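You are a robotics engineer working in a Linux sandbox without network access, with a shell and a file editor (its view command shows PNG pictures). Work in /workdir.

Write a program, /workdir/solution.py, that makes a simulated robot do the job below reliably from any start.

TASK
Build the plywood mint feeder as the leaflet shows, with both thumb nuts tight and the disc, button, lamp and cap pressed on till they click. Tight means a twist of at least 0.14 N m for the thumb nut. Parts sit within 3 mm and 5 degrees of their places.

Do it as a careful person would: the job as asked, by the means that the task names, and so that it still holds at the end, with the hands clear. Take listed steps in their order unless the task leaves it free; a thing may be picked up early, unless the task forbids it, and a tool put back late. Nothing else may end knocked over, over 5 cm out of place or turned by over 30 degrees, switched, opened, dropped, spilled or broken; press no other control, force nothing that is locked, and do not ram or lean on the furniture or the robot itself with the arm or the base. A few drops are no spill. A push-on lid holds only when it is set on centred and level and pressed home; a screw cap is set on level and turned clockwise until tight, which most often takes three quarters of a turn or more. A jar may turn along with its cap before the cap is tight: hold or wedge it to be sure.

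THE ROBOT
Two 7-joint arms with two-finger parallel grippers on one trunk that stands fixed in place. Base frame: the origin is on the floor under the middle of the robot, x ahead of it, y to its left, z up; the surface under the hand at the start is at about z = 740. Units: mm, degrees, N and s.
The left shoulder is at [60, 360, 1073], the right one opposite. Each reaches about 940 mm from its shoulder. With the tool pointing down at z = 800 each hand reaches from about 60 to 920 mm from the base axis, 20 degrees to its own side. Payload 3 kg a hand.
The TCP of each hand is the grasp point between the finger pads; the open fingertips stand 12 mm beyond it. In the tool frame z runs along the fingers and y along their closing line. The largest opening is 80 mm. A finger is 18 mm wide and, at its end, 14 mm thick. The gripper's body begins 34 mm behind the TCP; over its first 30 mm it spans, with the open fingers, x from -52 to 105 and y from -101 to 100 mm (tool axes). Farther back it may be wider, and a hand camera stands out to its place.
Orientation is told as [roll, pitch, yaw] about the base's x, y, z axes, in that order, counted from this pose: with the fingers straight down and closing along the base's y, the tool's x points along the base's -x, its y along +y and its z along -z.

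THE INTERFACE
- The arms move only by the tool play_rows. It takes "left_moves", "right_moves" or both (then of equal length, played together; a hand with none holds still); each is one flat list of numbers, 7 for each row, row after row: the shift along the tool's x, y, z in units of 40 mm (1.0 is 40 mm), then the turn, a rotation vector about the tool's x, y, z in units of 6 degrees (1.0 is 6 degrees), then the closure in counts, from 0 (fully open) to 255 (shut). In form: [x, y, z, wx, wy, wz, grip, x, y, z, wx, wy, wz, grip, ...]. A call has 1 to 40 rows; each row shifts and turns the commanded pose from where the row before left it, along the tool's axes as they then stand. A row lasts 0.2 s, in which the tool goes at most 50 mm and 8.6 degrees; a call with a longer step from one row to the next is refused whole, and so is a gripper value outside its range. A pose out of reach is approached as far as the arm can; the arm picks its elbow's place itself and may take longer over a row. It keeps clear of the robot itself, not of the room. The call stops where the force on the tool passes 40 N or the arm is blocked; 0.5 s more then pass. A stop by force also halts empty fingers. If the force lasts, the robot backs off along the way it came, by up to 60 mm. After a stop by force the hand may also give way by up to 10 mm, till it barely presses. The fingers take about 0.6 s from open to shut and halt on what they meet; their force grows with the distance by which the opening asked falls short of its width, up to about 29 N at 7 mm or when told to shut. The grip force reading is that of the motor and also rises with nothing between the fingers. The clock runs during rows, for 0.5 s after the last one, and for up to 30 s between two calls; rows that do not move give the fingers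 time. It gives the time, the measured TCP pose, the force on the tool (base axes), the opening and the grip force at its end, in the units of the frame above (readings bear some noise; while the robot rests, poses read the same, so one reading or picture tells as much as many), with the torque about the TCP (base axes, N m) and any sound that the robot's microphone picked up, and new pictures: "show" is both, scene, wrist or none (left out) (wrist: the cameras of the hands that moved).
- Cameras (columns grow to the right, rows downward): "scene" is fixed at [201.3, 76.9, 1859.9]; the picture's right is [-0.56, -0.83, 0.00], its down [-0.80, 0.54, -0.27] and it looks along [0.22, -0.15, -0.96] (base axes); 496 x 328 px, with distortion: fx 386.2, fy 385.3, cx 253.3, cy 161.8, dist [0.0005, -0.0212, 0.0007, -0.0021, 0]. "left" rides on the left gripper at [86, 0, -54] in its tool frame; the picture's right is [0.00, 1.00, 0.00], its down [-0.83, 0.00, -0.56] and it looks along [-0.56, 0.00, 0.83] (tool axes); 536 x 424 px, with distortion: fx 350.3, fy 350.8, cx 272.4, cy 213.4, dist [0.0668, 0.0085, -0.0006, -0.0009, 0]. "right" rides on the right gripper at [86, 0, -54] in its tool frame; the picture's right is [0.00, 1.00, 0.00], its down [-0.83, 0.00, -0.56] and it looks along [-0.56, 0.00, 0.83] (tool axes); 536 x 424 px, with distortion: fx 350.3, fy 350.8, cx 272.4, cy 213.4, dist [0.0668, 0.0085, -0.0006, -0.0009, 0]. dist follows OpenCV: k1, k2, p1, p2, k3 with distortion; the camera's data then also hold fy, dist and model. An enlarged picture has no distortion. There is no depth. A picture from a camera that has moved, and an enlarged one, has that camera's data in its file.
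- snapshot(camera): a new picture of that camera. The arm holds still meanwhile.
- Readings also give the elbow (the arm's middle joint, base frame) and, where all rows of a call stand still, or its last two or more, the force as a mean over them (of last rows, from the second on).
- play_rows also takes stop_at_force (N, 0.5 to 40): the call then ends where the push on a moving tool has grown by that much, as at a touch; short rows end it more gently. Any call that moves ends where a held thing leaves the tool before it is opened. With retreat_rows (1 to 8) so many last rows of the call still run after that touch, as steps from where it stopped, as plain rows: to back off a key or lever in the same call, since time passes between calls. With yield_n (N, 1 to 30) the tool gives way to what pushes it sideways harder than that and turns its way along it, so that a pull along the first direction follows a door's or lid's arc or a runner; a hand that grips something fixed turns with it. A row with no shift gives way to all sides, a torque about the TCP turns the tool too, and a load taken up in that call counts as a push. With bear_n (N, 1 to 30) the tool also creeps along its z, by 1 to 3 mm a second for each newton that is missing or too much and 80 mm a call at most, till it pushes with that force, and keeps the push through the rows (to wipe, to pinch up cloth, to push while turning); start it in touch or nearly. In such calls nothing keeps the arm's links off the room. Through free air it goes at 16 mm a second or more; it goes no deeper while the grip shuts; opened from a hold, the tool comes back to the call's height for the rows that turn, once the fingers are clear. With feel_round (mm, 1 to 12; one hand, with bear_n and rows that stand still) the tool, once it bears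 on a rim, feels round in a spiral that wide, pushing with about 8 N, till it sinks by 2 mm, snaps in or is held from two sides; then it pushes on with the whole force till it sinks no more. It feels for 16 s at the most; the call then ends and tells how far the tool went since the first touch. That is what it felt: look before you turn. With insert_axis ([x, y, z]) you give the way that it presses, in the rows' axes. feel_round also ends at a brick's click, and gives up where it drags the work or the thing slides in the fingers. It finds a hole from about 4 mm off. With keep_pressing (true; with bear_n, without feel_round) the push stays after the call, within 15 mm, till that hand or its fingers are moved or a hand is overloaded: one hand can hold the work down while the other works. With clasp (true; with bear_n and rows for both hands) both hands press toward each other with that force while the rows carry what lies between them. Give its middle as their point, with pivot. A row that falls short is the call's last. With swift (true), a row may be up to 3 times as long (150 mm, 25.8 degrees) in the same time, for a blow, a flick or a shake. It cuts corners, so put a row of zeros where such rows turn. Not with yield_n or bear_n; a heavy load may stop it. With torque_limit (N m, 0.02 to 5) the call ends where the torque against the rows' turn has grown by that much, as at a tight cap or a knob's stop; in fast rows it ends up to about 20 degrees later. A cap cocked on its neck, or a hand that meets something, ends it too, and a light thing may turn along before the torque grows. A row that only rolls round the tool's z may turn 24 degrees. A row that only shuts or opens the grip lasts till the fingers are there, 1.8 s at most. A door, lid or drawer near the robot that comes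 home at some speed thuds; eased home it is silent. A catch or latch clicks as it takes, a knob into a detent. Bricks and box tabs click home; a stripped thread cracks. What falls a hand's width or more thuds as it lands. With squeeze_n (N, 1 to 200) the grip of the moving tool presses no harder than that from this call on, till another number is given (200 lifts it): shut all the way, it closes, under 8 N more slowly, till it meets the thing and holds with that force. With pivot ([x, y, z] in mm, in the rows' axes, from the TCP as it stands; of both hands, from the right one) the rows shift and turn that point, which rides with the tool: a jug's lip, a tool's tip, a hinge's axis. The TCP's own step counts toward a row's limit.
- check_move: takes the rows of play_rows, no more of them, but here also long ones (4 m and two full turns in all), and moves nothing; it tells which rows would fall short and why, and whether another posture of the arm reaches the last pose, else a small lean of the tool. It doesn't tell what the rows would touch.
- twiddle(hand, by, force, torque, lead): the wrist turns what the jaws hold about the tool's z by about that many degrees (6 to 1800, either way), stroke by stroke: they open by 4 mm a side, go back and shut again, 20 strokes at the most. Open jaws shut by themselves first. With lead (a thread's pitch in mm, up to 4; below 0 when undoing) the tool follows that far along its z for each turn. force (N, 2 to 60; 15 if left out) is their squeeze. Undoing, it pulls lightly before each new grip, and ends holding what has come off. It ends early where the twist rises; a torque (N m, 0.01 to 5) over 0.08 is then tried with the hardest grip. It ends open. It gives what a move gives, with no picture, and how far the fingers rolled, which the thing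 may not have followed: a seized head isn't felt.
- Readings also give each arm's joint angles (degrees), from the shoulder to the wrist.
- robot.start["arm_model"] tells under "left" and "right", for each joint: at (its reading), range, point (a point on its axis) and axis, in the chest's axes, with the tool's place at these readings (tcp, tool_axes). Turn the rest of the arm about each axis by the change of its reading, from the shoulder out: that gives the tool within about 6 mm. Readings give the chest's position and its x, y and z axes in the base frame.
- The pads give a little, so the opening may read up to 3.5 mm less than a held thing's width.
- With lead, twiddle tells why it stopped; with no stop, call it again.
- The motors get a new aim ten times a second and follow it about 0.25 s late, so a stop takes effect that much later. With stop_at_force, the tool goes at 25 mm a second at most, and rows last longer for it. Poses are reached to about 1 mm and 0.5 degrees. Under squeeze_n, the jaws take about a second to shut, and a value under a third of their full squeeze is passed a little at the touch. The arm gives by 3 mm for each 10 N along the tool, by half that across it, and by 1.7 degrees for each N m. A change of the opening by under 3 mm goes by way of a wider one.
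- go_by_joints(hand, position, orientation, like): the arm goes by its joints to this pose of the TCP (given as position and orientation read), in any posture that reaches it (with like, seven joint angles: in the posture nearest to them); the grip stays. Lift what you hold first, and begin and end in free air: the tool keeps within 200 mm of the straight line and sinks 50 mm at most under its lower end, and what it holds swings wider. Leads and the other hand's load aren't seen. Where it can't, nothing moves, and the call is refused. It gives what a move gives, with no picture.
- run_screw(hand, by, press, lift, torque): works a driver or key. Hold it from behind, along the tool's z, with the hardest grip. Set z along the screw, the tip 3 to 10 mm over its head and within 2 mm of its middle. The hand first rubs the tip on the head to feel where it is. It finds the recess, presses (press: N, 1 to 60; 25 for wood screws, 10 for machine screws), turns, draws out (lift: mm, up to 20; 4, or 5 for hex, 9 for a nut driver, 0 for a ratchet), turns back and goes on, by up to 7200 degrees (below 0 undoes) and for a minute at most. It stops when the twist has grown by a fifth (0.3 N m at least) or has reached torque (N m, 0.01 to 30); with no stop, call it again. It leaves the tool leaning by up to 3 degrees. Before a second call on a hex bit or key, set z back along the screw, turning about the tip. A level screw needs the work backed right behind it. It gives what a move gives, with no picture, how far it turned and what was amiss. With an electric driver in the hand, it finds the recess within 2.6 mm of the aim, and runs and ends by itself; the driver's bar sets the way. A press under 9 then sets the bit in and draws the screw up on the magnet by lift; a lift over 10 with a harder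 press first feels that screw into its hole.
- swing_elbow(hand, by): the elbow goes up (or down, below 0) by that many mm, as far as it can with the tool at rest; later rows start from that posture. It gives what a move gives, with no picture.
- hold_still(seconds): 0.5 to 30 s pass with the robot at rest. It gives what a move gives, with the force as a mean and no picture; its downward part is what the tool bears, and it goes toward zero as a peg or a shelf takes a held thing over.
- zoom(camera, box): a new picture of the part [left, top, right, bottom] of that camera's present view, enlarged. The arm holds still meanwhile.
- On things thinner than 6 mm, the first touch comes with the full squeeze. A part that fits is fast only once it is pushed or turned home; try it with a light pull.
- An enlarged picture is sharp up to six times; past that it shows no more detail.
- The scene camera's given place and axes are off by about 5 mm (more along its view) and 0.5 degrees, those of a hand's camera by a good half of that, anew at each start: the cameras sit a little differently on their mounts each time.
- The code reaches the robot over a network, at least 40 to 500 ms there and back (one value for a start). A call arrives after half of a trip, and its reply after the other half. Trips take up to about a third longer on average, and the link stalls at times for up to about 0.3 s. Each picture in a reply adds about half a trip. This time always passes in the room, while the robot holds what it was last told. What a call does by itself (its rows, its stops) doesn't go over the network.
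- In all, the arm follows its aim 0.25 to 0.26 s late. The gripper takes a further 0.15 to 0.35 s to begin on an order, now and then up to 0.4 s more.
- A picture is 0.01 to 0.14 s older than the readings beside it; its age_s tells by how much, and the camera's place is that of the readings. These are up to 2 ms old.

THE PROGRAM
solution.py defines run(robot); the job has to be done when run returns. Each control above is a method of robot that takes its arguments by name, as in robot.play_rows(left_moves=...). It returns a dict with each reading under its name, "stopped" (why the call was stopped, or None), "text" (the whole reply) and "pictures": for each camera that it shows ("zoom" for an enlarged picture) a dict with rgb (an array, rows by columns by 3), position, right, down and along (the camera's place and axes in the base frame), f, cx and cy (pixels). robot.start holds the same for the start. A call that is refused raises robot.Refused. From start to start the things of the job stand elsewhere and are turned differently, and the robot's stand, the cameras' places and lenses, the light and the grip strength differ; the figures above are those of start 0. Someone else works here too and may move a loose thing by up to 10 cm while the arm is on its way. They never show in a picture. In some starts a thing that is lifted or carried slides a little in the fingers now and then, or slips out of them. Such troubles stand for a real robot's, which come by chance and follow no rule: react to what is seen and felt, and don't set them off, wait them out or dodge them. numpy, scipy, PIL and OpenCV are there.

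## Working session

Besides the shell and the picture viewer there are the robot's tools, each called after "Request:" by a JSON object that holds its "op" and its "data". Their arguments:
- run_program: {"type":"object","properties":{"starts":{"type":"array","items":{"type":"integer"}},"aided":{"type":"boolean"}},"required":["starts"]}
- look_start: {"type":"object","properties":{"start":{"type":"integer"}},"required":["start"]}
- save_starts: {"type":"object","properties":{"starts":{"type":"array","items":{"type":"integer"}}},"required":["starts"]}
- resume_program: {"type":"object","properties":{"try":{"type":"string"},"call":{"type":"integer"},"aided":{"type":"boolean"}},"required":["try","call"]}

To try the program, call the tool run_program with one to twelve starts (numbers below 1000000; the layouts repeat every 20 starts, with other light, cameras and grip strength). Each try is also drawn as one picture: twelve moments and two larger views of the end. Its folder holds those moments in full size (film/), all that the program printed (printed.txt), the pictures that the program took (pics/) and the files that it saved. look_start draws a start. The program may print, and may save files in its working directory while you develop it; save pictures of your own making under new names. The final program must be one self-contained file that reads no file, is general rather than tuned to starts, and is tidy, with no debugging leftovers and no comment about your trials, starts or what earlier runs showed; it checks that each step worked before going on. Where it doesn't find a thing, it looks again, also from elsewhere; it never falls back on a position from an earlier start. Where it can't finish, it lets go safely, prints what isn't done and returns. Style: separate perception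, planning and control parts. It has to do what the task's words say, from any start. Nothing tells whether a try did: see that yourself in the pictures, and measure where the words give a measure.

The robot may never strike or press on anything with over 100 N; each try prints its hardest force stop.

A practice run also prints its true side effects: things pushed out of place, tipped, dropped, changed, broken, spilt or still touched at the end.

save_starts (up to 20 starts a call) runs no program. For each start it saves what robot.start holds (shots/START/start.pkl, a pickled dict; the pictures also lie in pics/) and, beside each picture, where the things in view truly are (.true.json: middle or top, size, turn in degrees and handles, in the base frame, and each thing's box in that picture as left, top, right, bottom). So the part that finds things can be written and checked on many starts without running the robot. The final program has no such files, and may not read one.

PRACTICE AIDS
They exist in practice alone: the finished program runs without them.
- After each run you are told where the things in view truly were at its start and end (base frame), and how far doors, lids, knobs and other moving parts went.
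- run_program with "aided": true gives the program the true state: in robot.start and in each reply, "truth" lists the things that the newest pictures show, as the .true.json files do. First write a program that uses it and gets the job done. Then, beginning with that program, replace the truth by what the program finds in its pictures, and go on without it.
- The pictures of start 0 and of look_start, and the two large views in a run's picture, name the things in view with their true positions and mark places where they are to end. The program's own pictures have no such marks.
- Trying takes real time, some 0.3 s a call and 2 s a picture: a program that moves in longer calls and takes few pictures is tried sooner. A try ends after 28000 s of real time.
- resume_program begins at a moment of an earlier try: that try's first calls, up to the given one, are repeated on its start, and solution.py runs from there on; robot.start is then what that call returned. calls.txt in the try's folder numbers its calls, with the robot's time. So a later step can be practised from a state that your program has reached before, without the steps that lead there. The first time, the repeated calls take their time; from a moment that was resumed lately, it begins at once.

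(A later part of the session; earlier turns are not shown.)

```bash
cd /workdir && cat src/d_*.py src/e_*.py
```

```text
# ======================================================================================
# Perception: finding things by colour and shape
# ======================================================================================

PATTERNED = [MATERIAL["paper"], MATERIAL["shade"]]


def likeness(seen, expected, latitude=1.0):
    """From 0 to 1, how well colours match those expected, with allowance for light and shade."""
    power = np.einsum("...i,...i", expected, expected)
    product = np.einsum("...i,...i", seen, expected)
    light = np.maximum(product / power, 0.05)
    hue = (np.einsum("...i,...i", seen, seen) - product ** 2 / power) / (4 + 0.05 * light * np.sqrt(power)) ** 2
    return 1 / (1 + (hue / (2.5 * latitude) + (np.log(light) / 0.5) ** 2) ** 2)


def balance(camera, views):
    """Sets a camera's gains so that the commonest colour, which is the table's, reads as in the models."""
    pixels = np.vstack([view.smooth[::6, ::6].reshape(-1, 3) for view in views]) + 0.1
    commonest = max(pixels[::len(pixels) // 60], key=lambda colour: likeness(pixels, colour).sum())
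    typical = np.median(pixels[likeness(pixels, commonest) > 0.5], axis=0)
    camera.gain = np.float32(ALBEDO[MATERIAL["table"]] / typical)


class Table:
    """The height and the outline of the table, and the patches of it that were seen bare."""

    CELL = 5.0

    def __init__(self, views, height):
        self.height = height
        x, y = np.meshgrid(np.arange(0, 1200, self.CELL), np.arange(-1000, 1000, self.CELL), indexing="ij")
        self.cells = np.stack([x, y, np.full(x.shape, height)], -1)
        bare = np.zeros(x.shape, bool)
        for view in views:
            pixels = view.project(self.cells)
            bare |= view.inside(pixels) & (likeness(view.colours(pixels), ALBEDO[MATERIAL["table"]]) > 0.7)
        _, labels = cv2.connectedComponents(cv2.erode(np.uint8(bare), np.ones((3, 3))))
        self.sides = ConvexHull(self.cells[labels == np.bincount(labels[labels > 0]).argmax()][:, :2]).equations
        self.space = cv2.distanceTransform(np.uint8(bare), cv2.DIST_L2, 5) * self.CELL

    def holds(self, points, margin=0.0):
        return (points[:, :2] @ self.sides[:, :2].T + self.sides[:, 2]).max(1) < -margin


class Evidence:
    """A view at half size, and how far the things known so far explain it."""

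    def __init__(self, view, things, table):
        self.view = view
        self.size = (view.size + 1) // 2
        self.pixels = 2.0 * np.stack(np.meshgrid(*map(np.arange, self.size)), -1).reshape(-1, 2)
        everywhere = np.arange(len(self.pixels))
        self.depth, self.material, self.colour, owner = view.render(self.pixels, things)
        self.usable = (table.holds(self.meet(everywhere, table.height)) | (owner >= 0))
        self.usable &= ~self.grown(self.material == MATERIAL["hand"], 7)
        self.excused = np.isin(self.material, PATTERNED)
        for k, thing in enumerate(things):
            if thing.kind in STANDS:
                self.excused |= self.outline(thing) & (owner != k)
        seen = (view.smooth[::2, ::2] * view.camera.gain).reshape(-1, 3)
        self.seen = seen / np.float32(np.median((seen.sum(1) / self.colour.sum(1))[self.usable]) if self.usable.any() else 1)
        self.known = np.zeros(len(self.pixels), np.float32)
        self.explain(everywhere)

    def grown(self, mask, by):
        return cv2.dilate(np.uint8(mask).reshape(self.size[::-1]), np.ones((by, by))).ravel() > 0

    def meet(self, index, height):
        """Where the rays of some pixels come down to a height."""
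        rays, eye = self.view.rays(self.pixels[index]), self.view.T[:3, 3]
        return eye + rays * ((height - eye[2]) / np.minimum(rays[:, 2], -0.05))[:, None]

    def outline(self, thing):
        corners = np.int32(np.clip(self.view.project(thing.cloud) / 2 + 0.5, -9999, 9999))
        return cv2.fillConvexPoly(np.zeros(self.size[::-1], np.uint8), cv2.convexHull(corners), 1).ravel() > 0

    def explain(self, index):
        """Rims, which blur, and print, and what shows through holes are not held against the models."""
        seen, colour = self.seen[index], self.colour[index]
        beside = np.take(self.colour, index + np.outer([1, -1], [1, self.size[0]]).reshape(4, 1), 0, mode="clip")
        doubtful = (abs(beside - colour).sum(2) > 60).any(0) | self.excused[index]
        latitude = np.where(self.material[index] == MATERIAL["table"], 0.3, 1)
        shadow = likeness(seen, 0.65 * colour, latitude) * np.where(self.material[index] == MATERIAL["grey"], 0.6, 0.9)
        self.known[index] = np.max([likeness(seen, colour, latitude), shadow, 0.25 + 0.55 * doubtful], axis=0)

    def cover(self, thing):
        """The pixels that a thing would cover, with its depth, material and colour there."""
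        index = np.flatnonzero(self.grown(self.outline(thing), 3))
        depth, material, colour, owner = self.view.render(self.pixels[index], [thing])
        nearer = (owner == 0) & (depth < self.depth[index]) & self.usable[index]
        return index[nearer], depth[nearer], material[nearer], colour[nearer]

    def gain(self, thing):
        """By how many pixels a thing would explain the view better, and how many it would cover."""
        index, _, _, colour = self.cover(thing)
        return np.array([(likeness(self.seen[index], colour) - self.known[index]).sum(), len(index)])

    def add(self, thing):
        index, depth, material, colour = self.cover(thing)
        outline = self.outline(thing)
        self.excused |= outline & (thing.kind in STANDS)
        self.depth[index], self.material[index], self.colour[index] = depth, material, colour
        self.excused[index] = np.isin(material, PATTERNED)
        self.explain(np.flatnonzero(self.grown(outline, 5)))


class Figure:
    """Coloured points that stand for a kind of thing as it rests in one way, with its lowest point at height 0."""

    def __init__(self, kind, rest):
        thing = Thing(kind, rest)
        cloud = thing.cloud
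        self.kind, self.bulk = kind, thing.bulk
        self.T = shifted(rest, -np.r_[(cloud.min(0) + cloud.max(0))[:2] / 2, cloud[:, 2].min()])
        self.radius = norm(np.ptp(cloud, axis=0)[:2]) / 2
        samples = []
        for solid in thing.solids:
            points, normals, side = solid.surface(max(np.sqrt(len(cloud)) / 6, 2.5))
            T = self.T @ solid.at
            material = np.where(side, MATERIAL[solid.side], MATERIAL[solid.face])
            samples.append(np.c_[apply(T, points), normals @ T[:3, :3].T, solid.areas(side), material])
        samples = np.vstack(samples)
        outside = samples[:, :3] + 0.4 * samples[:, 3:6]
        hidden = np.any([solid.holds(apply(inv(self.T @ solid.at), outside)) for solid in thing.solids], axis=0)
        samples = np.float32(np.random.default_rng(0).permutation(samples[~hidden & (samples[:, 5] > -0.3)]))
        self.points, self.normals, self.areas = samples[:, :3], samples[:, 3:6], samples[:, 6]
        self.colours = np.float32(shaded(samples[:, 7].astype(int), self.normals[:, 2]))

    def score(self, places, evidence, count):
        """For each row of x, y, z and yaw, how much better the figure would explain the views."""
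        points, normals, areas, colours = (a[:count] for a in (self.points, self.normals, self.areas, self.colours))
        turns = np.float32(Rotation.from_euler("z", places[:, 3:], degrees=True).as_matrix())
        printed = self.kind == "leaflet"
        gain, covered = np.zeros((2, len(places)))
        for e in evidence:
            view, T = e.view, np.float32(e.view.T)
            margin = -self.radius * view.focus[0] / norm(places[:, :3] - T[:3, 3], axis=1)
            rows = np.flatnonzero(view.inside(view.project(places[:, :3]), margin[:, None]))
            if not len(rows):
                continue
            to_view = turns[rows].transpose(0, 2, 1) @ T[:3, :3]
            local = points @ to_view + np.float32(apply(inv(T), places[rows, :3]))[:, None]
            depth = np.maximum(local[..., 2], 20)
            u, v = (np.rint((local[..., k] / depth * view.focus[k] + view.centre[k]) / 2).astype(int) for k in (0, 1))
            inside = (u >= 0) & (u < e.size[0]) & (v >= 0) & (v < e.size[1])
            index = (v * e.size[0] + u) * inside
            size = np.maximum(-np.einsum("...i,...i", normals @ to_view, local), 0) * areas / depth ** 3
            size *= (inside & e.usable[index] & (depth < e.depth[index] + 3)) * view.focus[0] ** 2 / 4
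            known = e.known[index]
            gain[rows] += (size * (np.maximum(likeness(e.seen[index], colours), printed * (1 - known)) - known)).sum(1)
            covered[rows] += size.sum(1)
        scale = self.areas.sum() / areas.sum()
        return gain * scale / np.sqrt(covered * scale + self.bulk / 8)

    def seeds(self, e, heights, chance):
        """Places that put a point of the figure on an unexplained pixel of its colour."""
        weight = self.areas * (0.3 + np.maximum(self.normals[:, 2], 0))
        _, patch = cv2.connectedComponents(np.uint8((e.known < 0.5) & e.usable).reshape(e.size[::-1]))
        patch = patch.ravel()
        share = (patch > 0) / np.sqrt(np.bincount(patch)[patch] + self.bulk / 8) + 1e-12
        index = chance.choice(len(patch), min(20 * np.count_nonzero(patch), 20000), p=share / share.sum())
        point = chance.choice(len(weight), len(index), p=weight / weight.sum())
        match = likeness(e.seen[index], self.colours[point]) > 0.7
        index, offset = index[match], self.points[point[match]]
        z, yaw = chance.choice(heights, len(index)), chance.uniform(-180, 180, len(index))
        turned = (offset[:, 0] + 1j * offset[:, 1]) * np.exp(1j * np.radians(yaw))
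        return np.c_[e.meet(index, z + offset[:, 2])[:, :2] - np.c_[turned.real, turned.imag], z, yaw]

    def search(self, evidence, heights, allowed):
        """The best few places of the figure among those allowed, as pairs of a score and a thing."""
        chance = np.random.default_rng(0)
        places = np.vstack([self.seeds(e, heights, chance) for e in evidence])
        places = chance.permutation(places[allowed(places)])[:2500]
        scores = self.score(places, evidence, 60) if len(places) else np.zeros(1)
        wander = np.array([3 + self.radius / 12, 3 + self.radius / 12, 0, 6 + 300 / self.radius])
        found = []
        while len(found) < 5 and scores.max() > (0.25 * max(score for score, _ in found) if found else 0):
            best = places[scores.argmax()]
            apart = norm(places[:, :3] - best[:3], axis=1) / (8 + self.radius / 4) + abs(wrap(places[:, 3] - best[3])) / 150
            scores[apart < 1] = -np.inf
            share = 1.0
            while share > 0.15:
                tries = best + np.vstack([np.zeros(4), share * wander * chance.normal(size=(40, 4))])
                merit = self.score(tries, evidence, 1200 if self.radius > 150 else 250)
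                share *= 0.95 if merit.max() > max(merit[0], 0) * 1.01 + 0.1 else 0.55
                best, score = tries[merit.argmax()], max(merit.max(), 0)
            found.append((score, Thing(self.kind, pose(*best) @ self.T)))
        return found


def same_pose(a, b):
    """Whether two poses of a thing are so alike that one edge fit serves for both."""
    turn = untwist(inv(a.T) @ b.T)[3:]
    if a.kind in ROUND:
        turn = np.degrees(a.T[:3, 2] - b.T[:3, 2])
    elif a.kind in TWO_FOLD:
        turn = min(turn, untwist(inv(a.T) @ b.T @ pose(yaw=180))[3:], key=norm)
    return norm(turn) < 25 and norm(a.T[:3, 3] - b.T[:3, 3]) < 4 + a.radius / 6


def floors(kind, upright, table):
    """The heights at which a thing rests on the table or on its stand."""
    if not upright or kind not in STANDS:
        return table.height + np.zeros(1)
    return table.height + np.array([0, STANDS[kind]] if kind in RISERS else [STANDS[kind]])


class Finding:
    """A pose of a thing; its merit ranks it among others, and its match, up to 1, tells how sure it is."""

    def __init__(self, thing, score=0.0):
        self.thing = thing
        self.odds = 1.0 if thing.upright else 0.75 if thing.T[2, 2] > -0.5 else 0.45
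        self.merit, self.match, self.gain, self.edges = score * self.odds, 0.0, 0.0, 0.0

    def refine(self, evidence, world, table):
        """Fits the thing to the edges in the views that show most of it."""
        thing = self.thing
        views = [e.view for e in sorted(evidence, key=lambda e: -(e.outline(thing) & e.usable).sum())[:3]]
        loose, turn = 1.5 + thing.radius / 50, 1.5 + 100 / thing.radius
        levels = floors(thing.kind, thing.upright, table)
        if len(levels) > 1 and len(views) > 1 and thing.T[2, 3] < levels[1] + 1:
            fit(thing, views, world, (loose, loose, 8, 0, 0, turn))
            thing.T[2, 3] = levels[abs(levels - thing.T[2, 3]).argmin()]
        self.edges = fit(thing, views, world, (loose, loose, 0, 0, 0, turn))
        self.gain, covered = sum(e.gain(thing) for e in evidence)
        covered += thing.bulk / 8
        self.merit = self.gain / np.sqrt(covered) * (0.1 + self.edges) ** 2 * self.odds
        self.match = min(self.edges, 2 * self.gain / covered)
        return self

    def rival(self, evidence):
        """The likeliest pose among those that are merely turned on the spot."""
        middle = pose(*self.thing.middle)
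        turned = [Thing(self.thing.kind, middle @ pose(yaw=turn) @ inv(middle) @ self.thing.T)
                  for turn in (range(15, 360, 15) if self.thing.kind == "disc" else [180])]
        return Finding(max(turned, key=lambda thing: sum(e.gain(thing)[0] for e in evidence)))


def search(kind, evidence, world, table, near, reach, height):
    """The likeliest poses of a thing that rests on the table, on its stand, on a known thing or at a given height."""
    tops = {round(thing.T[2, 3] + solid.high) for thing in world if tilt_of(thing.T) < 3
            for solid in thing.solids if solid.at[2, 2] == 1} if kind not in FURNITURE and not height else ()
    ground = cKDTree(np.vstack([np.zeros((1, 3))] + [thing.cloud for thing in world]))
    found = []
    for k, rest in enumerate(rests(kind)):
        levels = [height] if height else floors(kind, k == 0, table)

        def allowed(places):
            borne = np.isin(places[:, 2], levels) | (ground.query(places[:, :3], distance_upper_bound=4)[0] < 4)
            return borne & (norm(places[:, :2] - near[:2], axis=1) < reach) & table.holds(places)

        figure, own = Figure(kind, rest), []
        heights = np.r_[np.repeat(levels, 1 + len(tops) // 6), list(tops)]
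        for score, thing in sorted(figure.search(evidence, heights, allowed), key=lambda pair: -pair[0]):
            if not any(same_pose(thing, other.thing) for other in own):
                own.append(Finding(thing, score * 0.9 ** len(own)))
        found += own
    return sorted(found, key=lambda finding: -finding.merit)


def find(kind, evidence, world, table, near=np.zeros(2), reach=np.inf, height=None):
    """The best supported finding of a thing of this kind; one without a match if there is none."""
    found = search(kind, evidence, world, table, near, reach, height)
    if not found:
        return Finding(Thing(kind, np.eye(4)))
    short = [finding for finding in found if finding.merit >= 0.5 * found[0].merit]
    short = short[:3 if found[0].thing.radius > 50 else 6]
    best = max((finding.refine(evidence, world, table) for finding in short), key=lambda finding: finding.merit)
    if kind not in TWO_FOLD and not (kind in ROUND and abs(best.thing.T[2, 2]) > 0.9):
        best = max(best, best.rival(evidence).refine(evidence, world, table), key=lambda finding: finding.gain)
    return best


# ======================================================================================
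# Perception: what is known of the table
# ======================================================================================

SURE = 0.5
PLAUSIBLE = 0.28


class Scene:
    """The fixtures, the loose parts and the feeder as far as it is built."""

    def __init__(self, table):
        self.table = table
        self.things = []
        self.seats = {}
        self.stood = set()

    def of(self, kind):
        return [thing for thing in self.things if thing.kind == kind]

    def without(self, *things):
        return [thing for thing in self.things if thing not in things]

    def loose(self, kind=None):
        kinds = [kind] if kind else [step.kind for step in STEPS]
        return [thing for thing in self.without(*self.seats) if thing.kind in kinds]

    def fitted(self, kind):
        return next((part for part in self.seats if part.kind == kind), None)

    def missing(self):
        return [kind for kind, count in KIT.items() if len(self.of(kind)) < count]

    @property
    def reference(self):
        """The part of the feeder that shows best from above."""
        return self.fitted("deck") or self.fitted("base")

    def goal(self, step, turn=0):
        """Where the part of a step belongs; its mate locates it once that is fitted."""
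        mate = self.fitted(step.mate) or self.reference
        return mate.T @ inv(self.seats[mate]) @ step.seat @ pose(yaw=turn)

    def level(self, part, T):
        """A fitted part's pose with the height and the level that its seat gives it."""
        return pose(*T[:2, 3], self.table.height + self.seats[part][2, 3], yaw_of(T))

    def move_feeder(self, T):
        change = T @ inv(self.reference.T)
        for part in self.seats:
            part.T = change @ part.T

    def sight_feeder(self, view, least):
        """Corrects the feeder's pose, and that of each part that locates another, if it shows well enough."""
        seen = Thing(self.reference.kind, self.level(self.reference, self.reference.T))
        if fit(seen, [view], self.without(self.reference), (1.5, 1.5, 0.3, 0, 0, 1)) < least:
            return False
        self.move_feeder(seen.T)
        for kind in {step.mate for step in STEPS if not self.fitted(step.kind)} - {"base", "deck"}:
            mate = self.fitted(kind)
            seen = mate and Thing(kind, mate.T)
            if mate and fit(seen, [view], self.without(mate), (0.6, 0.6, 0, 0, 0, 0.4)) > SURE:
                mate.T = seen.T
        return True

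    def seek_feeder(self, views):
        """Finds the feeder again after it has been moved."""
        if any(self.sight_feeder(view, 0.7) for view in views):
            return True
        old, world = self.reference.T, self.without(*self.seats)
        evidence = [Evidence(view, world, self.table) for view in views]
        height = self.level(self.reference, old)[2, 3]
        found = find(self.reference.kind, evidence, world, self.table, old[:2, 3], 160, height)
        if not found.gain > 0:
            return False
        self.move_feeder(found.thing.T @ pose(yaw=180 * (abs(yaw_of(inv(old) @ found.thing.T)) > 90)))
        if any(self.sight_feeder(view, SURE) for view in views):
            return True
        self.move_feeder(old)
        return False

    def sight(self, part, view, reach):
        """Corrects a loose part's pose if it shows where it was, or within some reach of there."""
        world = self.without(part)
        evidence = [Evidence(view, world, self.table)]
        best = Finding(Thing(part.kind, part.T)).refine(evidence, world, self.table)
        if best.edges < SURE:
            other = find(part.kind, evidence, world, self.table, part.middle, reach)
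            best = other if other.merit > 1.3 * best.merit else best
        if best.edges < SURE and best.match < PLAUSIBLE:
            return False
        part.T = best.thing.T
        return True

    def sight_held(self, part, view, doubtful):
        """Corrects the pose of a part in the hand, which may have slid, and tells how well it shows."""
        best = 0.0
        for spread in (1, 0.4, 1, 0.5, 1.2, 1), (3, 0.5, 4, 1.5, 7, 3):
            if best < 0.8 or doubtful:
                seen = Thing(part.kind, part.T)
                quality = fit(seen, [view], self.without(part), spread, view.tool)
                if quality > best + 0.08:
                    best, part.T = quality, seen.T
        return best

    def sight_fitted(self, part, view):
        """Whether a part that has just been fitted shows within the tolerance of its place."""
        seen = Thing(part.kind, part.T)
        quality = fit(seen, [view], self.without(part), (1, 1, 1, 1, 1, 1))
        off = untwist(inv(part.T) @ seen.T)
        part.T = self.level(part, seen.T if quality > SURE else part.T)
        return quality > 0.4 and norm(off[:3]) < 3 and norm(off[3:]) < 4

    def sketch(self, views):
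        """Finds the largest things roughly, as far as cameras allow that are not yet calibrated."""
        evidence = [Evidence(view, [], self.table) for view in views]
        for kind in ("leaflet", "base", "deck"):
            found = find(kind, evidence, self.things, self.table)
            if found.gain > 0:
                self.add(found.thing, evidence)

    def take_stock(self, views, closer):
        """Checks the loose parts against new views and looks for all that is missing.

        For a doubtful finding it asks closer(point) for one more view.
        """
        before = self.loose()
        self.things = self.without(*before)
        evidence = [Evidence(view, self.things, self.table) for view in views]
        for kind, count in KIT.items():
            known = [part for part in before if part.kind == kind]
            for _ in range(count - len(self.of(kind))):
                found = Finding(known.pop()).refine(evidence, self.things, self.table) if known else None
                if not found or found.match < SURE:
                    found = find(kind, evidence, self.things, self.table)
                looked = []
                while kind not in FURNITURE and 0 < found.match < SURE and len(looked) < 3:
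                    if any(norm(found.thing.middle - point) < 30 for point in looked):
                        break
                    looked.append(found.thing.middle)
                    evidence += [Evidence(view, self.things, self.table) for view in closer(looked[-1])]
                    found = find(kind, evidence, self.things, self.table)
                if found.match > PLAUSIBLE:
                    self.add(found.thing, evidence)

    def add(self, thing, evidence):
        """Takes in a thing together with the stand that goes with it."""
        self.things.append(thing)
        if thing.kind == "base":
            self.seats[thing] = np.eye(4)
        stands = self.stands(thing, evidence)
        self.things += stands
        for e, new in itertools.product(evidence, [*stands, thing]):
            e.add(new)

    def stands(self, part, evidence):
        name, turn = RISERS.get(part.kind, (part.kind + " rack", 0))
        if part.kind not in STANDS or part.kind in self.stood:
            return []
        height = self.table.height
        raised = [other for other in self.of(part.kind) if abs(other.T[2, 3] - height - STANDS[part.kind]) < 2]
        if len(raised) < KIT[part.kind]:
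            found = find(name, evidence, self.things, self.table) if name in FURNITURE else None
            self.stood.update([part.kind] if found else [])
            return [found.thing] if found and found.match > PLAUSIBLE else []
        self.stood.add(part.kind)
        stand = Thing(name, pose(*np.mean([other.T[:2, 3] for other in raised], 0), height, yaw_of(part.T) + turn))
        if part.kind not in RISERS:
            Finding(stand).refine(evidence, self.things, self.table)
            for other in raised:
                Finding(other).refine(evidence, [stand, *self.without(other)], self.table)
        return [stand]
```

```bash
cd /workdir && cat src/f_*.py
```

```text
# ======================================================================================
# Planning: reach, clearance and ways through the air
# ======================================================================================

SIGN = {"left": 1, "right": -1}
HOVER = 60.0
TABLE_GAP = 1.0
AMPLE = 2.5


def shoulder(side):
    return np.array([60.0, 360.0 * SIGN[side], 1073.0])


def heading(T, side):
    """The hand's turn about the vertical, counted so that it stays within the wrist's range, and its lean."""
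    _, _, z, w = Rotation.from_matrix((T @ DOWN)[:3, :3]).as_quat()
    yaw = np.degrees(2 * np.arctan2(z, w))
    x, y, _ = T[:3, 3] - 207 * T[:3, 2] - shoulder(side)
    middle = np.degrees(np.arctan2(y, x)) - 45 * SIGN[side]
    return np.r_[middle + wrap(yaw - middle), untwist(pose(yaw=-yaw) @ T @ DOWN)[3:5]]


def line(start, goal, side, step=45.0, bent=False):
    """Poses, one for each row, on the way between two poses: straight, or bent round the shoulder."""
    a, b = (np.r_[T[:3, 3], heading(T, side)] for T in (start, goal))
    centre = complex(*shoulder(side)[:2])
    first, last = (complex(*v[:2]) - centre for v in (a, b))
    length = np.hypot(abs(np.log(last / first)) * max(abs(first), abs(last)), b[2] - a[2]) if bent else norm((b - a)[:3])
    n = max(length / step, (abs(b[3] - a[3]) + norm((b - a)[4:])) / 8)
    shares = np.r_[0.4, np.ones(max(0, int(np.ceil(n - 0.8)))), 0.4] if n > 0.4 else np.ones(1)
    shares = np.cumsum(shares) / shares.sum()
    between = a + np.outer(shares, b - a)
    if bent:
        curve = centre + first * (last / first) ** shares
        between[:, :2] = np.c_[curve.real, curve.imag]
    return [pose(*v[:4]) @ twist([0, 0, 0, v[4], v[5], 0]) @ DOWN for v in between]


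def posture(T, side):
    """Wrist and forearm of an arm with its elbow up, and its strain: 0 at ease, over 1 out of reach."""
    flange = T[:3, 3] - 207 * T[:3, 2] - shoulder(side)
    back = unit(-flange * [1, 1, 0])
    for _ in range(3):
        back = unit(back - (back @ T[:3, 2]) * T[:3, 2])
        wrist = flange + 88 * back
        span = np.clip(norm(wrist), 100, 718)
        out = unit(wrist)
        along = (span ** 2 + 326.6 ** 2 - 392.7 ** 2) / (2 * span)
        elbow = along * out + np.sqrt(max(326.6 ** 2 - along ** 2, 0)) * unit(UP - out[2] * out)
        straight = unit(wrist - elbow)
        ahead = unit(out * [1, 1, 0])
        forearm = 0.978 * straight - 0.21 * unit(ahead - (ahead @ straight) * straight)
        back = -forearm
    back = unit(wrist - flange)
    bend = np.degrees(np.arccos(np.clip(forearm @ T[:3, 2], -1, 1))) * np.sign(0.05 - back @ ahead)
    roll = SIGN[side] * np.degrees(np.arctan2(back @ T[:3, 1], back @ T[:3, 0]))
    strain = max(0, (260 - norm(wrist)) / 42, (norm(wrist) - 660) / 45, (10 - bend) / 35, (bend - 140) / 25,
                 (abs(wrap(roll + 45)) - 125) / 27)
    return wrist + shoulder(side), forearm, strain


def hand_boxes(width):
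    """Boxes (x, y and the front z in the tool's frame) that enclose the hand, each going back for ever."""
    w = width / 2
    fingers = [(-9, 9, w, w + 14, 12), (-10, 10, w, w + 20, -4), (-11, 11, w, w + 26, -14)]
    body = [(-21, 21, -101, 101, -34), (-52, 0, -18, 18, -43), (70, 106, -14, 14, -46), (0, 106, -14, 14, -70),
            (-46, 46, -46, 46, -90), (-88, 88, -88, 88, -115)]
    return np.array(fingers + [(a, b, -d, -c, z) for a, b, c, d, z in fingers] + body, np.float32)


def clearance(tool, boxes, points, far):
    """The least distance between the boxes on a tool and the points, as far as it matters."""
    to_tool = np.float32(inv(tool))
    x, y, z = to_tool[:3, :3] @ np.float32(points).T + to_tool[:3, 3:]
    near = (z < 12 + far) & (abs(y) < 101 + far) & (abs(x) < np.where(z < far - 43, 106, 21) + far)
    x, y, z = x[near], y[near], z[near]
    x0, x1, y0, y1, front = boxes.T[..., None]
    outside = np.maximum(x0 - x, x - x1), np.maximum(y0 - y, y - y1), z - front
    return float(np.sqrt(sum(np.maximum(d, 0) ** 2 for d in outside).min(initial=far ** 2)))


def lowest(tool, boxes):
    x, y, z = tool[2, :3]
    return tool[2, 3] + ((boxes[:, :2] * x).min(1) + (boxes[:, 2:4] * y).min(1) + boxes[:, 4] * z).min()


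def hand_cloud():
    boxes = [*hand_boxes(80), *hand_boxes(0)[:3], (-70, 70, -70, 70, -170), (-70, 70, -70, 70, -230)]
    return np.array([(x, y, z) for x0, x1, y0, y1, z in boxes
                     for x in np.linspace(x0, x1, int((x1 - x0) / 25) + 2)
                     for y in np.linspace(y0, y1, int((y1 - y0) / 25) + 2)])


HAND_CLOUD = hand_cloud()


class Roof:
    """The heights above which a hand travels: clear of known things, and of unknown ones of the kit's size."""

    CELL = 10.0
    SIZE = (200, 260)

    def __init__(self, things, table):
        self.heights = np.full(self.SIZE, table + 90, np.float32)
        for thing in things:
            np.maximum.at(self.heights, self.cells(thing.cloud), thing.cloud[:, 2])
        self.heights = cv2.dilate(self.heights, np.ones((5, 5))) + 20

    def cells(self, points):
        return tuple(np.clip(np.int32((points[:, :2] + [500, 1300]) / self.CELL), 0, np.array(self.SIZE) - 1).T)

    def lift(self, tool, load=()):
        """By how much a hand with these points of a load would have to rise to be clear."""
        points = apply(tool, np.vstack([HAND_CLOUD, *load]))
        return (self.heights[self.cells(points)] - points[:, 2]).max()

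    def flight(self, start, goal, side, load=()):
        """Poses, one for each row, on a way up, round the shoulder above everything, and down."""
        if norm((goal - start)[:2, 3]) < 10 and norm(untwist(inv(start) @ goal)[3:]) < 6:
            return line(start, goal, side)
        across = [start, *line(start, goal, side, bent=True)]
        height = max(T[2, 3] + self.lift(T, load) for T in across)
        across = [shifted(T, max(0, height - T[2, 3]) * UP) for T in across]
        return line(start, across[0], side) + across[1:] + line(across[-1], goal, side)


def parking(side, table):
    return pose(340, 640 * SIGN[side], table + 310) @ DOWN


def camera_stand(x, y, z, pitch):
    """The tool's pose that puts its camera at a place."""
    tool = pose(pitch=pitch) @ DOWN
    return shifted(tool, np.array([x, y, z]) - apply(tool, MOUNT))


def sweep_poses(table, close):
    """Pairs of poses from which the two hands see the whole table between them."""
    rows = [(600, 410, 20), (370, 410, 34)] if not close else [(560, 300, 10), (470, 300, 30), (340, 300, 34)]
    across = np.linspace(90, 470, 4 if close else 3)
    return [{"left": camera_stand(x, y, table + z, pitch), "right": camera_stand(x, y - 560, table + z, pitch)}
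            for k, (x, z, pitch) in enumerate(rows) for y in across[::(-1) ** k]]


def viewpoints(point, distance, side, mount, roof, lean=20):
    """Poses, in the order of the wrist's turn, from which a hand looks at a point."""
    found = []
    for yaw in range(0, 360, 20):
        tool = pose(yaw=yaw, pitch=lean) @ DOWN
        camera = tool @ mount
        tool = shifted(tool, point - apply(camera, (0, 0, distance)))
        tool = shifted(tool, -camera[:3, 2] * max(0, roof.lift(tool)))
        if posture(tool, side)[2] < 0.5 and roof.lift(tool) < 10:
            found.append(tool)
    return sorted(found, key=lambda tool: heading(tool, side)[0])


class Surroundings:
    """What the hand must not touch: the table and some things on it."""

    def __init__(self, things, table):
        self.table = table
        self.points = np.vstack([np.zeros((0, 3))] + [thing.cloud for thing in things])
        self.points = np.float32(self.points[self.points[:, 2] > table + 1])

    def near(self, point):
        """Only what a hand that works at this point could meet."""
        part = Surroundings([], self.table)
        radius = norm(self.points[:, :2] - point[:2], axis=1)
        height = self.points[:, 2] - self.table
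        part.points = self.points[radius < np.minimum(160 + 1.5 * height, 330)]
        return part

    def room(self, tool, width):
        """The clearance of a hand that comes straight down to a pose, or 0 where it is too near the table."""
        boxes = hand_boxes(width)
        if min(lowest(tool, boxes[:6]) - TABLE_GAP, lowest(tool, boxes[6:]) - 4) < self.table:
            return 0.0
        room = 8.0
        for height in (0, 15, 35, 60, 110) if tool[2, 2] > -0.99 else (0,):
            room = room and clearance(shifted(tool, height * UP), boxes, self.points, room)
        return room

    def reach_cost(self, tool, side):
        """The price of an arm's way down to a pose; endless if it cannot, or if its forearm would touch."""
        wrist, forearm, strain = posture(tool, side)
        if strain <= 1:
            strain = max(strain, *(posture(shifted(tool, height * UP), side)[2] for height in (HOVER, 2 * HOVER)))
        to = self.points[self.points[:, 2] > wrist[2] - 70] - wrist
        apart = norm(to - np.clip(to @ forearm, -300, 0)[:, None] * forearm, axis=1)
        if strain > 1 or (apart < 70).any():
            return np.inf
        return 2 * strain + max(0, -SIGN[side] * tool[1, 3] - 100) / 100


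# ======================================================================================
# Planning: grips and transfers
# ======================================================================================

class Grip:
    """A way to hold a part: the tool's pose in the part's frame, and the width between the pads."""

    def __init__(self, T, width, depth, cost):
        self.T, self.width, self.depth, self.cost = T, width, depth, cost


ANY_WAY = range(0, 180, 15)
# For each part: the middle of the grip, the headings of the closing line, the width and a price.
HOLDS = {
    "dish": [((0, 0, 13), ANY_WAY, 51.8, 0)],
    "battery": [((0, 1.5, 11.5), [0], 26, 0)],
    "board": [((0, 0, 6.5), [90], 44.6, 0), ((-1, 0, 1.5), [0], 70, 2), ((-28, 0, 9.5), [0], 15.8, 3),
              ((-28, 0, 7), [90], 11.8, 3)],
    "wall": [((0, 0, 63), [0], 6, 0), ((0, -32, 78), [0], 6, 1), ((0, 32, 78), [0], 6, 1)],
    "brace": [((x, 0, 22), [90], 6, abs(x) / 30) for x in (-25, 0, 25)],
    "plate": [*[((x, 0, 4), [90], 42.2, abs(x) / 30) for x in (-25, 0, 25)],
              *[((x, 0, 4), [0], 41.5, 2) for x in (-41.25, 41.25)]],
    "servo": [((0, 0, 34.5), [90], 19.6, 0), ((0, 0, 28), [0], 54, 3)],
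    "deck": [((x, y, 30), [np.degrees(np.arctan2(y, x)) + turn], 4.7, abs(turn) / 20)
             for x, y in STUDS for turn in (-20, 0, 20)],
    "button": [((0, 0, 28), ANY_WAY, 16.2, 0), ((0, 0, 20), [0], 19.1, 3)],
    "lamp": [((0, 0, 26), ANY_WAY, 16.2, 0), ((0, 0, 20), [0], 19.1, 3)],
    "disc": [((0, 0, 13), ANY_WAY, 21.9, 0)],
    "spacer": [((0, 0, 18), ANY_WAY, 12.9, 0)],
    "bridge": [*[((0, y, 4), [0], 40.1, abs(y) / 30) for y in (-25, 0, 25)],
               *[((0, y, 4), [90], 58, 1.5) for y in (-40, 40)]],
    "nut": [((0, 0, 9), ANY_WAY, 19.6, 0)],
    "tube": [((0, 0, 68), ANY_WAY, 27.9, 0)],
    "cap": [((0, 0, 7), ANY_WAY, 33.9, 0)],
}
STRAIGHT, SLANTED, STEEP = (0,), (-30, -15, 15, 30), (-65, -60, -55, -50, -45, 45, 50, 55, 60, 65)


@functools.lru_cache(None)
def grips(kind, tilts):
    """The grips on a part that lean by these angles and leave the fingers clear of it."""
    shape = Thing(kind, np.eye(4)).shape
    found = []
    for middle, headings, width, price in HOLDS[kind]:
        turns = [turn + side for turn in (headings[:1] if tilts == STEEP else headings) for side in (90, 270)]
        for turn, tilt, depth in itertools.product(turns, tilts, (3, 6, 8.5)):
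            T = pose(*middle, turn, tilt) @ DOWN @ pose(z=-depth)
            if clearance(T, hand_boxes(width + 1), shape, 1.0) > 0.2:
                found.append(Grip(T, width, depth, price + min(abs(tilt), 30) / 8 + (depth - 3) / 10))
    return sorted(found, key=lambda grip: grip.cost)


class Transfer:
    """A plan: one hand takes a part by a grip, with its fingers so wide open, and brings it to a goal."""

    def __init__(self, part, side, grip, gap, room, cost, goal=None):
        self.part, self.side, self.grip, self.gap = part, side, grip, gap
        self.room, self.cost, self.goal = room, cost, goal
        self.taken = part.T @ grip.T

    def resembles(self, other):
        """At how many of its two ends this plan holds the hand much as another does."""
        ends = (self.taken, other.taken), (self.goal @ self.grip.T, other.goal @ other.grip.T)
        return sum(norm(untwist(inv(a) @ b)) < 25 for a, b in ends) * (self.side == other.side)


def room_cost(room):
    return 4 / room if room >= 1 else np.inf


def takings(part, tilts, around):
    """The ways to take a part where it is, as transfers without a goal."""
    near = around.near(part.middle)
    for grip in grips(part.kind, tilts):
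        tool = part.T @ grip.T
        if abs(tool[2, 1]) > 0.13 or tool[2, 2] > -0.4:
            continue
        reach = {side: near.reach_cost(tool, side) for side in SIGN}
        if min(reach.values()) == np.inf:
            continue
        rooms = {gap: near.room(tool, gap) for gap in {min(grip.width + extra, 80) for extra in (5, 12)}}
        cost, gap = min((room_cost(room) + 4 / (gap - grip.width), gap) for gap, room in rooms.items())
        for side in SIGN:
            if cost + reach[side] < np.inf:
                yield Transfer(part, side, grip, gap, rooms[gap], grip.cost + cost + reach[side])


def transfers(ways, goals, around):
    """The ways of taking a part that also bring it to one of the goals, the best first."""
    near = around.near(goals[0][:3, 3])
    found, known = [], {}
    for way, goal in itertools.product(ways, goals):
        tool = goal @ way.grip.T
        key = way.side, way.grip.width, *np.round(tool[:3].ravel(), 1)
        if key not in known:
            known[key] = near.reach_cost(tool, way.side)
            known[key] += known[key] < np.inf and room_cost(near.room(tool, way.grip.width + 5))
        if known[key] < np.inf:
            cost = way.cost + known[key] + tilt_of(goal) / 4
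            found.append(Transfer(way.part, way.side, way.grip, way.gap, way.room, cost, goal))
    return sorted(found, key=lambda transfer: transfer.cost)


def rehearsal(tool, way, roof):
    """A few poses along the whole of a transfer, for the arm to check."""
    path = []
    for goal in way.taken, way.goal @ way.grip.T:
        above = shifted(goal, HOVER * UP)
        flight = roof.flight(tool, above, way.side)
        path += [flight[k] for k in np.unique(np.linspace(0, len(flight) - 1, 14).astype(int))] + [goal, above]
        tool = above
    return path


def seatings(scene, part, step, things):
    """The transfers that bring a part to its seat among these things."""
    around = Surroundings([thing for thing in things if thing is not part], scene.table.height)
    goals = [scene.goal(step, turn) for turn in step.turns]
    found = []
    for tilts in (STRAIGHT, SLANTED)[:1 if step.end == "screw" else 2] if part.upright else ():
        if not found or found[0].cost > 5:
            found = sorted(found + transfers(takings(part, tilts, around), goals, around), key=lambda way: way.cost)
    return found


def feeder_before(scene, step):
    """The fixtures and the feeder as they will stand when a step is due."""
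    built = [Thing(earlier.kind, scene.goal(earlier)) for earlier in STEPS[:STEPS.index(step)]]
    return [*scene.without(*scene.loose(), *scene.seats), scene.fitted("base"), *built]


def any_takings(part, around):
    for tilts in (STRAIGHT, SLANTED) if part.upright else (STEEP,):
        yield from takings(part, tilts, around)


def room_later(scene, part, step):
    """How much room the hand will have to take a part when its step is due, as far as it matters."""
    room = 0.0
    for way in any_takings(part, Surroundings(feeder_before(scene, step), scene.table.height)):
        room = max(room, way.room)
        if room >= AMPLE:
            break
    return room


def free_spots(scene, part):
    """Places on the bare table, well away from everything, the nearest to a part first."""
    table = scene.table
    cells, space = table.cells[::6, ::6].reshape(-1, 3), table.space[::6, ::6].ravel()
    size = norm(np.ptp(part.shape, axis=0)[:2]) / 2
    cells = cells[(space > size + 15) & table.holds(cells, size + 30)]
    apart = cKDTree(np.vstack([thing.cloud[:, :2] for thing in scene.without(part)])).query(cells[:, :2])[0] - size
    cost = norm(cells - part.middle, axis=1) - 4 * np.minimum(apart, 80)
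    usable = (apart > 25) & (norm((cells - scene.reference.T[:3, 3])[:, :2], axis=1) > 220)
    usable &= np.any([abs(norm((cells - shoulder(side))[:, :2], axis=1) - 500) < 160 for side in SIGN], axis=0)
    spots = []
    for cell in cells[usable][cost[usable].argsort()]:
        if all(norm(cell - spot) > 70 for spot in spots):
            spots.append(cell)
    return spots[:10]


def relocations(scene, part, step, things):
    """The transfers that stand a part upright on a free spot, from where it can be fitted when its step is due."""
    around = Surroundings([thing for thing in things if thing is not part], scene.table.height)
    ways = sorted(any_takings(part, around), key=lambda way: way.cost)[:30]
    leans = [(0, 0)] if part.upright or part.kind in ("wall", "brace") else itertools.product(range(-14, 15, 7), (0, 3))
    rests_on = [pose(z=drop - apply(pose(roll=lean), part.shape)[:, 2].min(), roll=lean) for lean, drop in leans]
    for spot in free_spots(scene, part) if ways and part.kind not in ("wall", "brace") else ():
        found = transfers(ways, [pose(*spot, yaw) @ rest for yaw in range(0, 360, 30) for rest in rests_on], around)
        for way in found:
            way.cost += (way.goal[2, 3] - spot[2]) / 3
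        for yaw in list({round(yaw_of(way.goal)): 0 for way in found})[:1 if part.kind in ROUND else 6]:
            if seatings(scene, Thing(part.kind, pose(*spot, yaw)), step, feeder_before(scene, step)):
                return [way for way in found if part.kind in ROUND or round(yaw_of(way.goal)) == yaw]
    return []


def blockers(scene, part, step):
    """Loose parts that keep the hand from a part or from its seat, each alone or all together."""
    def free(*gone):
        return (seatings if part.upright else relocations)(scene, part, step, scene.without(*gone))

    def distance(other):
        return min(norm(other.cloud - point, axis=1).min() for point in (part.middle, scene.goal(step)[:3, 3]))

    near = sorted((other for other in scene.loose() if other is not part and distance(other) < 160), key=distance)
    return ([other for other in near if free(other)] or near) if near and free(*near) else []
```

```bash
cd /workdir && cat src/g_*.py
```

```text
# ======================================================================================
# Control
# ======================================================================================

ROW = np.array([40.0, 40.0, 40.0, 6.0, 6.0, 6.0])
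TIGHT = 0.2


class Setback(Exception):
    """Something has not gone as planned, and the step has to be taken up afresh."""


class Load:
    """A part in the hand: its pose in the tool's frame, where it came from, and its width between the pads."""

    def __init__(self, part, T, width):
        self.part, self.T, self.origin, self.width = part, T, part.T, width

    @property
    def cloud(self):
        return apply(self.T, self.part.shape)


class Hand:
    """One arm with its gripper and its camera."""

    def __init__(self, robot, side, readings):
        self.robot, self.side, self.readings = robot, side, readings
        self.camera = Camera(readings, side)
        self.roll_range = readings["arm_model"][side]["range"][6]
        self.closure = 0
        self.bias = np.zeros(3)
        self.load = None
        self.sounds = ""
        self.aim, self.doubt = self.tool, 1.0

    def reading(self, name):
        return np.array(self.readings[f"{self.side}_{name}"])

    @property
    def tool(self):
        return shifted(tool_pose(self.readings, self.side), self.bias)

    @property
    def width(self):
        return float(self.reading("width"))

    @property
    def holding(self):
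        return self.load is not None and self.width > max(self.load.width - 4, 1.5)

    @property
    def roll_left(self):
        """How far the wrist can still turn clockwise."""
        angle = self.reading("joint angles")[6]
        return self.roll_range[1] - angle if self.side == "right" else angle - self.roll_range[0]

    def rows(self, path):
        steps = [untwist(inv(a) @ b) for a, b in zip([self.aim] + path, path)]
        return [[*map(float, v / ROW), self.closure] for v in steps]

    def moves(self, rows):
        return {self.side + "_moves": [number for row in rows for number in row]}

    def follow(self, rows, stopped):
        """Keeps track of the commanded pose, round which the measured one scatters by the motors' steps."""
        for row in rows:
            self.aim = self.aim @ twist(row[:6] * ROW)
            self.doubt += 0.02 + norm(row[:3]) / 50
        off = untwist(inv(self.aim) @ self.tool)
        gain = 1.0 if stopped or norm(off[:3]) > 2.5 or norm(off[3:]) > 1 else self.doubt / (self.doubt + 1)
        self.aim, self.doubt = self.aim @ twist(gain * off), gain

    def send(self, rows, **options):
        """Plays rows; tells whether they ended at a touch that the options asked for."""
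        for first in range(0, len(rows), 40):
            try:
                reply = self.robot.play_rows(**self.moves(rows[first:first + 40]), **options)
            except self.robot.Refused as refusal:
                raise Setback(str(refusal)) from refusal
            self.readings.update(reply)
            self.sounds += reply.get("heard", "")
            stopped = reply["stopped"]
            self.follow(rows[first:first + 40], stopped)
            if self.load and not self.holding:
                raise Setback(f"the {self.load.part.kind} has left the {self.side} hand")
            if stopped and "asked" not in stopped and "feel_round" not in options:
                raise Setback(stopped)
            if stopped:
                return True
        return False

    def can_follow(self, path):
        return "every row is in reach" in self.robot.check_move(**self.moves(self.rows(path)))["text"]

    def move(self, *goals, step=25.0, **options):
        goals = [self.aim, *goals]
        return self.send(self.rows([T for a, b in zip(goals, goals[1:]) for T in line(a, b, self.side, step)]), **options)

    def rise(self, height, **options):
        return self.move(shifted(self.aim, height * UP), **options)

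    def arrived(self, goal):
        off = untwist(inv(goal) @ self.tool)
        return norm(off[:3]) < 4 and norm(off[3:]) < 2

    def fly(self, goal, roof):
        """Goes to a pose by a way above everything."""
        self.closure = 255 if self.load else 0
        for _ in range(2):
            self.send(self.rows(roof.flight(self.aim, goal, self.side, [self.load.cloud] if self.load else [])))
            if self.arrived(goal):
                return
        raise Setback(f"the {self.side} arm does not reach its goal")

    def wait(self, rows=1, **options):
        return self.send([[0.0] * 6 + [self.closure]] * rows, **options)

    def set_opening(self, width):
        """The fingers go to this width in the next rows."""
        self.closure = int(np.clip(round(255 * (1 - width / 80)), 0, 255))

    def view(self, picture):
        view = View(picture, self.camera, self.width)
        change = 0.3 * (view.tool[:3, 3] - self.tool[:3, 3])
        self.bias, self.aim = self.bias + change, shifted(self.aim, change)
        if self.load:
            self.load.part.T = view.tool @ self.load.T
        return view

    def look(self, points=None):
        """A picture, enlarged to the part of the view that holds these points."""
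        lens = self.camera.lens
        size = np.array(lens["rgb"].shape[1::-1], float)
        if points is not None:
            local = apply(inv(self.tool @ self.camera.mount @ twist(self.camera.error)), points)
            pixels = np.clip(local[:, :2] / np.maximum(local[:, 2:], 1) * lens["f"] + [lens["cx"], lens["cy"]], 0, size)
            half = size / 2 * max(((np.ptp(pixels, axis=0) + 40) / size).max(), 1 / 4)
            if half[0] < 0.45 * size[0]:
                centre = np.clip((pixels.min(0) + pixels.max(0)) / 2, half, size - 1 - half)
                corners = [float(v) for v in (*(centre - half), *(centre + half))]
                return self.view(self.robot.zoom(camera=self.side, box=corners)["pictures"]["zoom"])
        return self.view(self.robot.snapshot(camera=self.side)["pictures"][self.side])

    def grasp(self, part, grip, gap):
        """Comes down on a part from above, grips it and lifts it clear."""
        goal = part.T @ grip.T
        self.set_opening(gap)
        self.move(shifted(goal, (HOVER - 15) * UP), goal, stop_at_force=6)
        off = apply(inv(goal), self.tool[:3, 3]) * [1, 0, 1]
        if norm(off) > max(2.0, 10 - grip.depth):
            raise Setback(f"the fingers touch something on their way to the {part.kind}")
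        self.closure = 255
        self.wait()
        if not max(grip.width - 4.5, 1.5) < self.width < grip.width + 3:
            raise Setback(f"the fingers do not close on the {part.kind} as they should")
        self.load = Load(part, shifted(inv(grip.T), -off), self.width)
        if self.rise(30, stop_at_force=12):
            raise Setback(f"the {part.kind} is caught")

    def release(self):
        """Lets go and rises clear."""
        self.load = None
        self.set_opening(self.width + 8)
        self.wait()
        self.rise(HOVER, step=15)

    def insert(self, seat, entry, pushes, click=False):
        """Lowers the held part onto a seat, by touch, and tells whether it has gone home."""
        goal = seat @ inv(self.load.T)
        self.sounds = ""

        def gap():
            return self.tool[2, 3] - goal[2, 3]

        def home():
            return "snap" in self.sounds if click else gap() < 1.2

        def push(force):
            if not home():
                self.rise(-max(gap(), 0) - 1.5 - 0.35 * force, step=2 if gap() > 4 else 1, stop_at_force=force)

        def askew():
            points = apply(self.load.T, [(0, 0, 0)]) if self.load.part.kind in ROUND else self.load.cloud
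            return norm((apply(self.tool, points) - apply(goal, points))[:, :2], axis=1).max()

        mouth = shifted(goal, (entry + 3) * UP)
        if not self.move(mouth, stop_at_force=4):
            self.move(mouth, shifted(goal, -3 * UP), step=2, stop_at_force=4)
        for _ in range(2):
            if entry - 1.2 < gap() < entry + 1.5 and askew() > 0.5:
                self.move(mouth)
                self.move(mouth, shifted(goal, -3 * UP), step=2, stop_at_force=4)
        for force in pushes:
            push(force)
            if force == 8 == pushes[0] and not home() and 2.5 < gap() < entry + 3:
                self.wait(2, bear_n=8, feel_round=2.5)
                push(4)
        return home() if click else gap() < 2.2

    def screw(self, seat):
        """Spins the held nut down its stud, stroke by stroke, and tightens it; tells whether it is tight."""
        def rolls(angle, count):
            return [[0, 0, 0, 0, 0, angle / 6, self.closure]] * int(np.clip(count, 0, 40))

        def regrip(stroke):
            self.set_opening(self.load.width + 8.5)
            rows = rolls(0, 1) + self.rows([pose(*axis, heading(self.aim, self.side)[0]) @ DOWN])
            rows += rolls(-24, (stroke - self.roll_left) // 24)
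            self.closure = 255
            self.send(rows + rolls(0, 1) + [[0, 0, 0.02, 0, 0, 0, 255]])

        axis = np.r_[apply(self.tool, self.load.T[:3, 3])[:2], seat[2, 3] + 18.5]
        self.send(rolls(-24, (170 - self.roll_left) // 24))
        for _ in range(2):
            for _ in range(13):
                if self.send(rolls(24, (self.roll_left - 20) // 24), torque_limit=0.08):
                    break
                regrip(300)
            else:
                return False
            regrip(150)
            self.rise(-1.5, stop_at_force=5)
            if self.send(rolls(1.5, 40), torque_limit=TIGHT):
                return "crack" not in self.sounds
            regrip(300)
        return False


def look_together(hands, goals, roof):
    """Brings both hands to their goals at once and returns what their cameras see there."""
    rows = []
    for hand in hands:
        hand.closure = 0
        goal = shifted(goals[hand.side], max(0, roof.lift(goals[hand.side])) * UP)
        rows.append(hand.rows(roof.flight(hand.aim, goal, hand.side)))
    count = max(map(len, rows)) + 1
    for first in range(0, count, 40):
        moves = {}
        for hand, own in zip(hands, rows):
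            moves.update(hand.moves((own + [[0] * 7] * count)[first:min(first + 40, count)]))
        reply = hands[0].robot.play_rows(**moves, show="wrist")
        hands[0].readings.update(reply)
    for hand in hands:
        hand.follow([], True)
    return [hand.view(reply["pictures"][hand.side]) for hand in hands]
```

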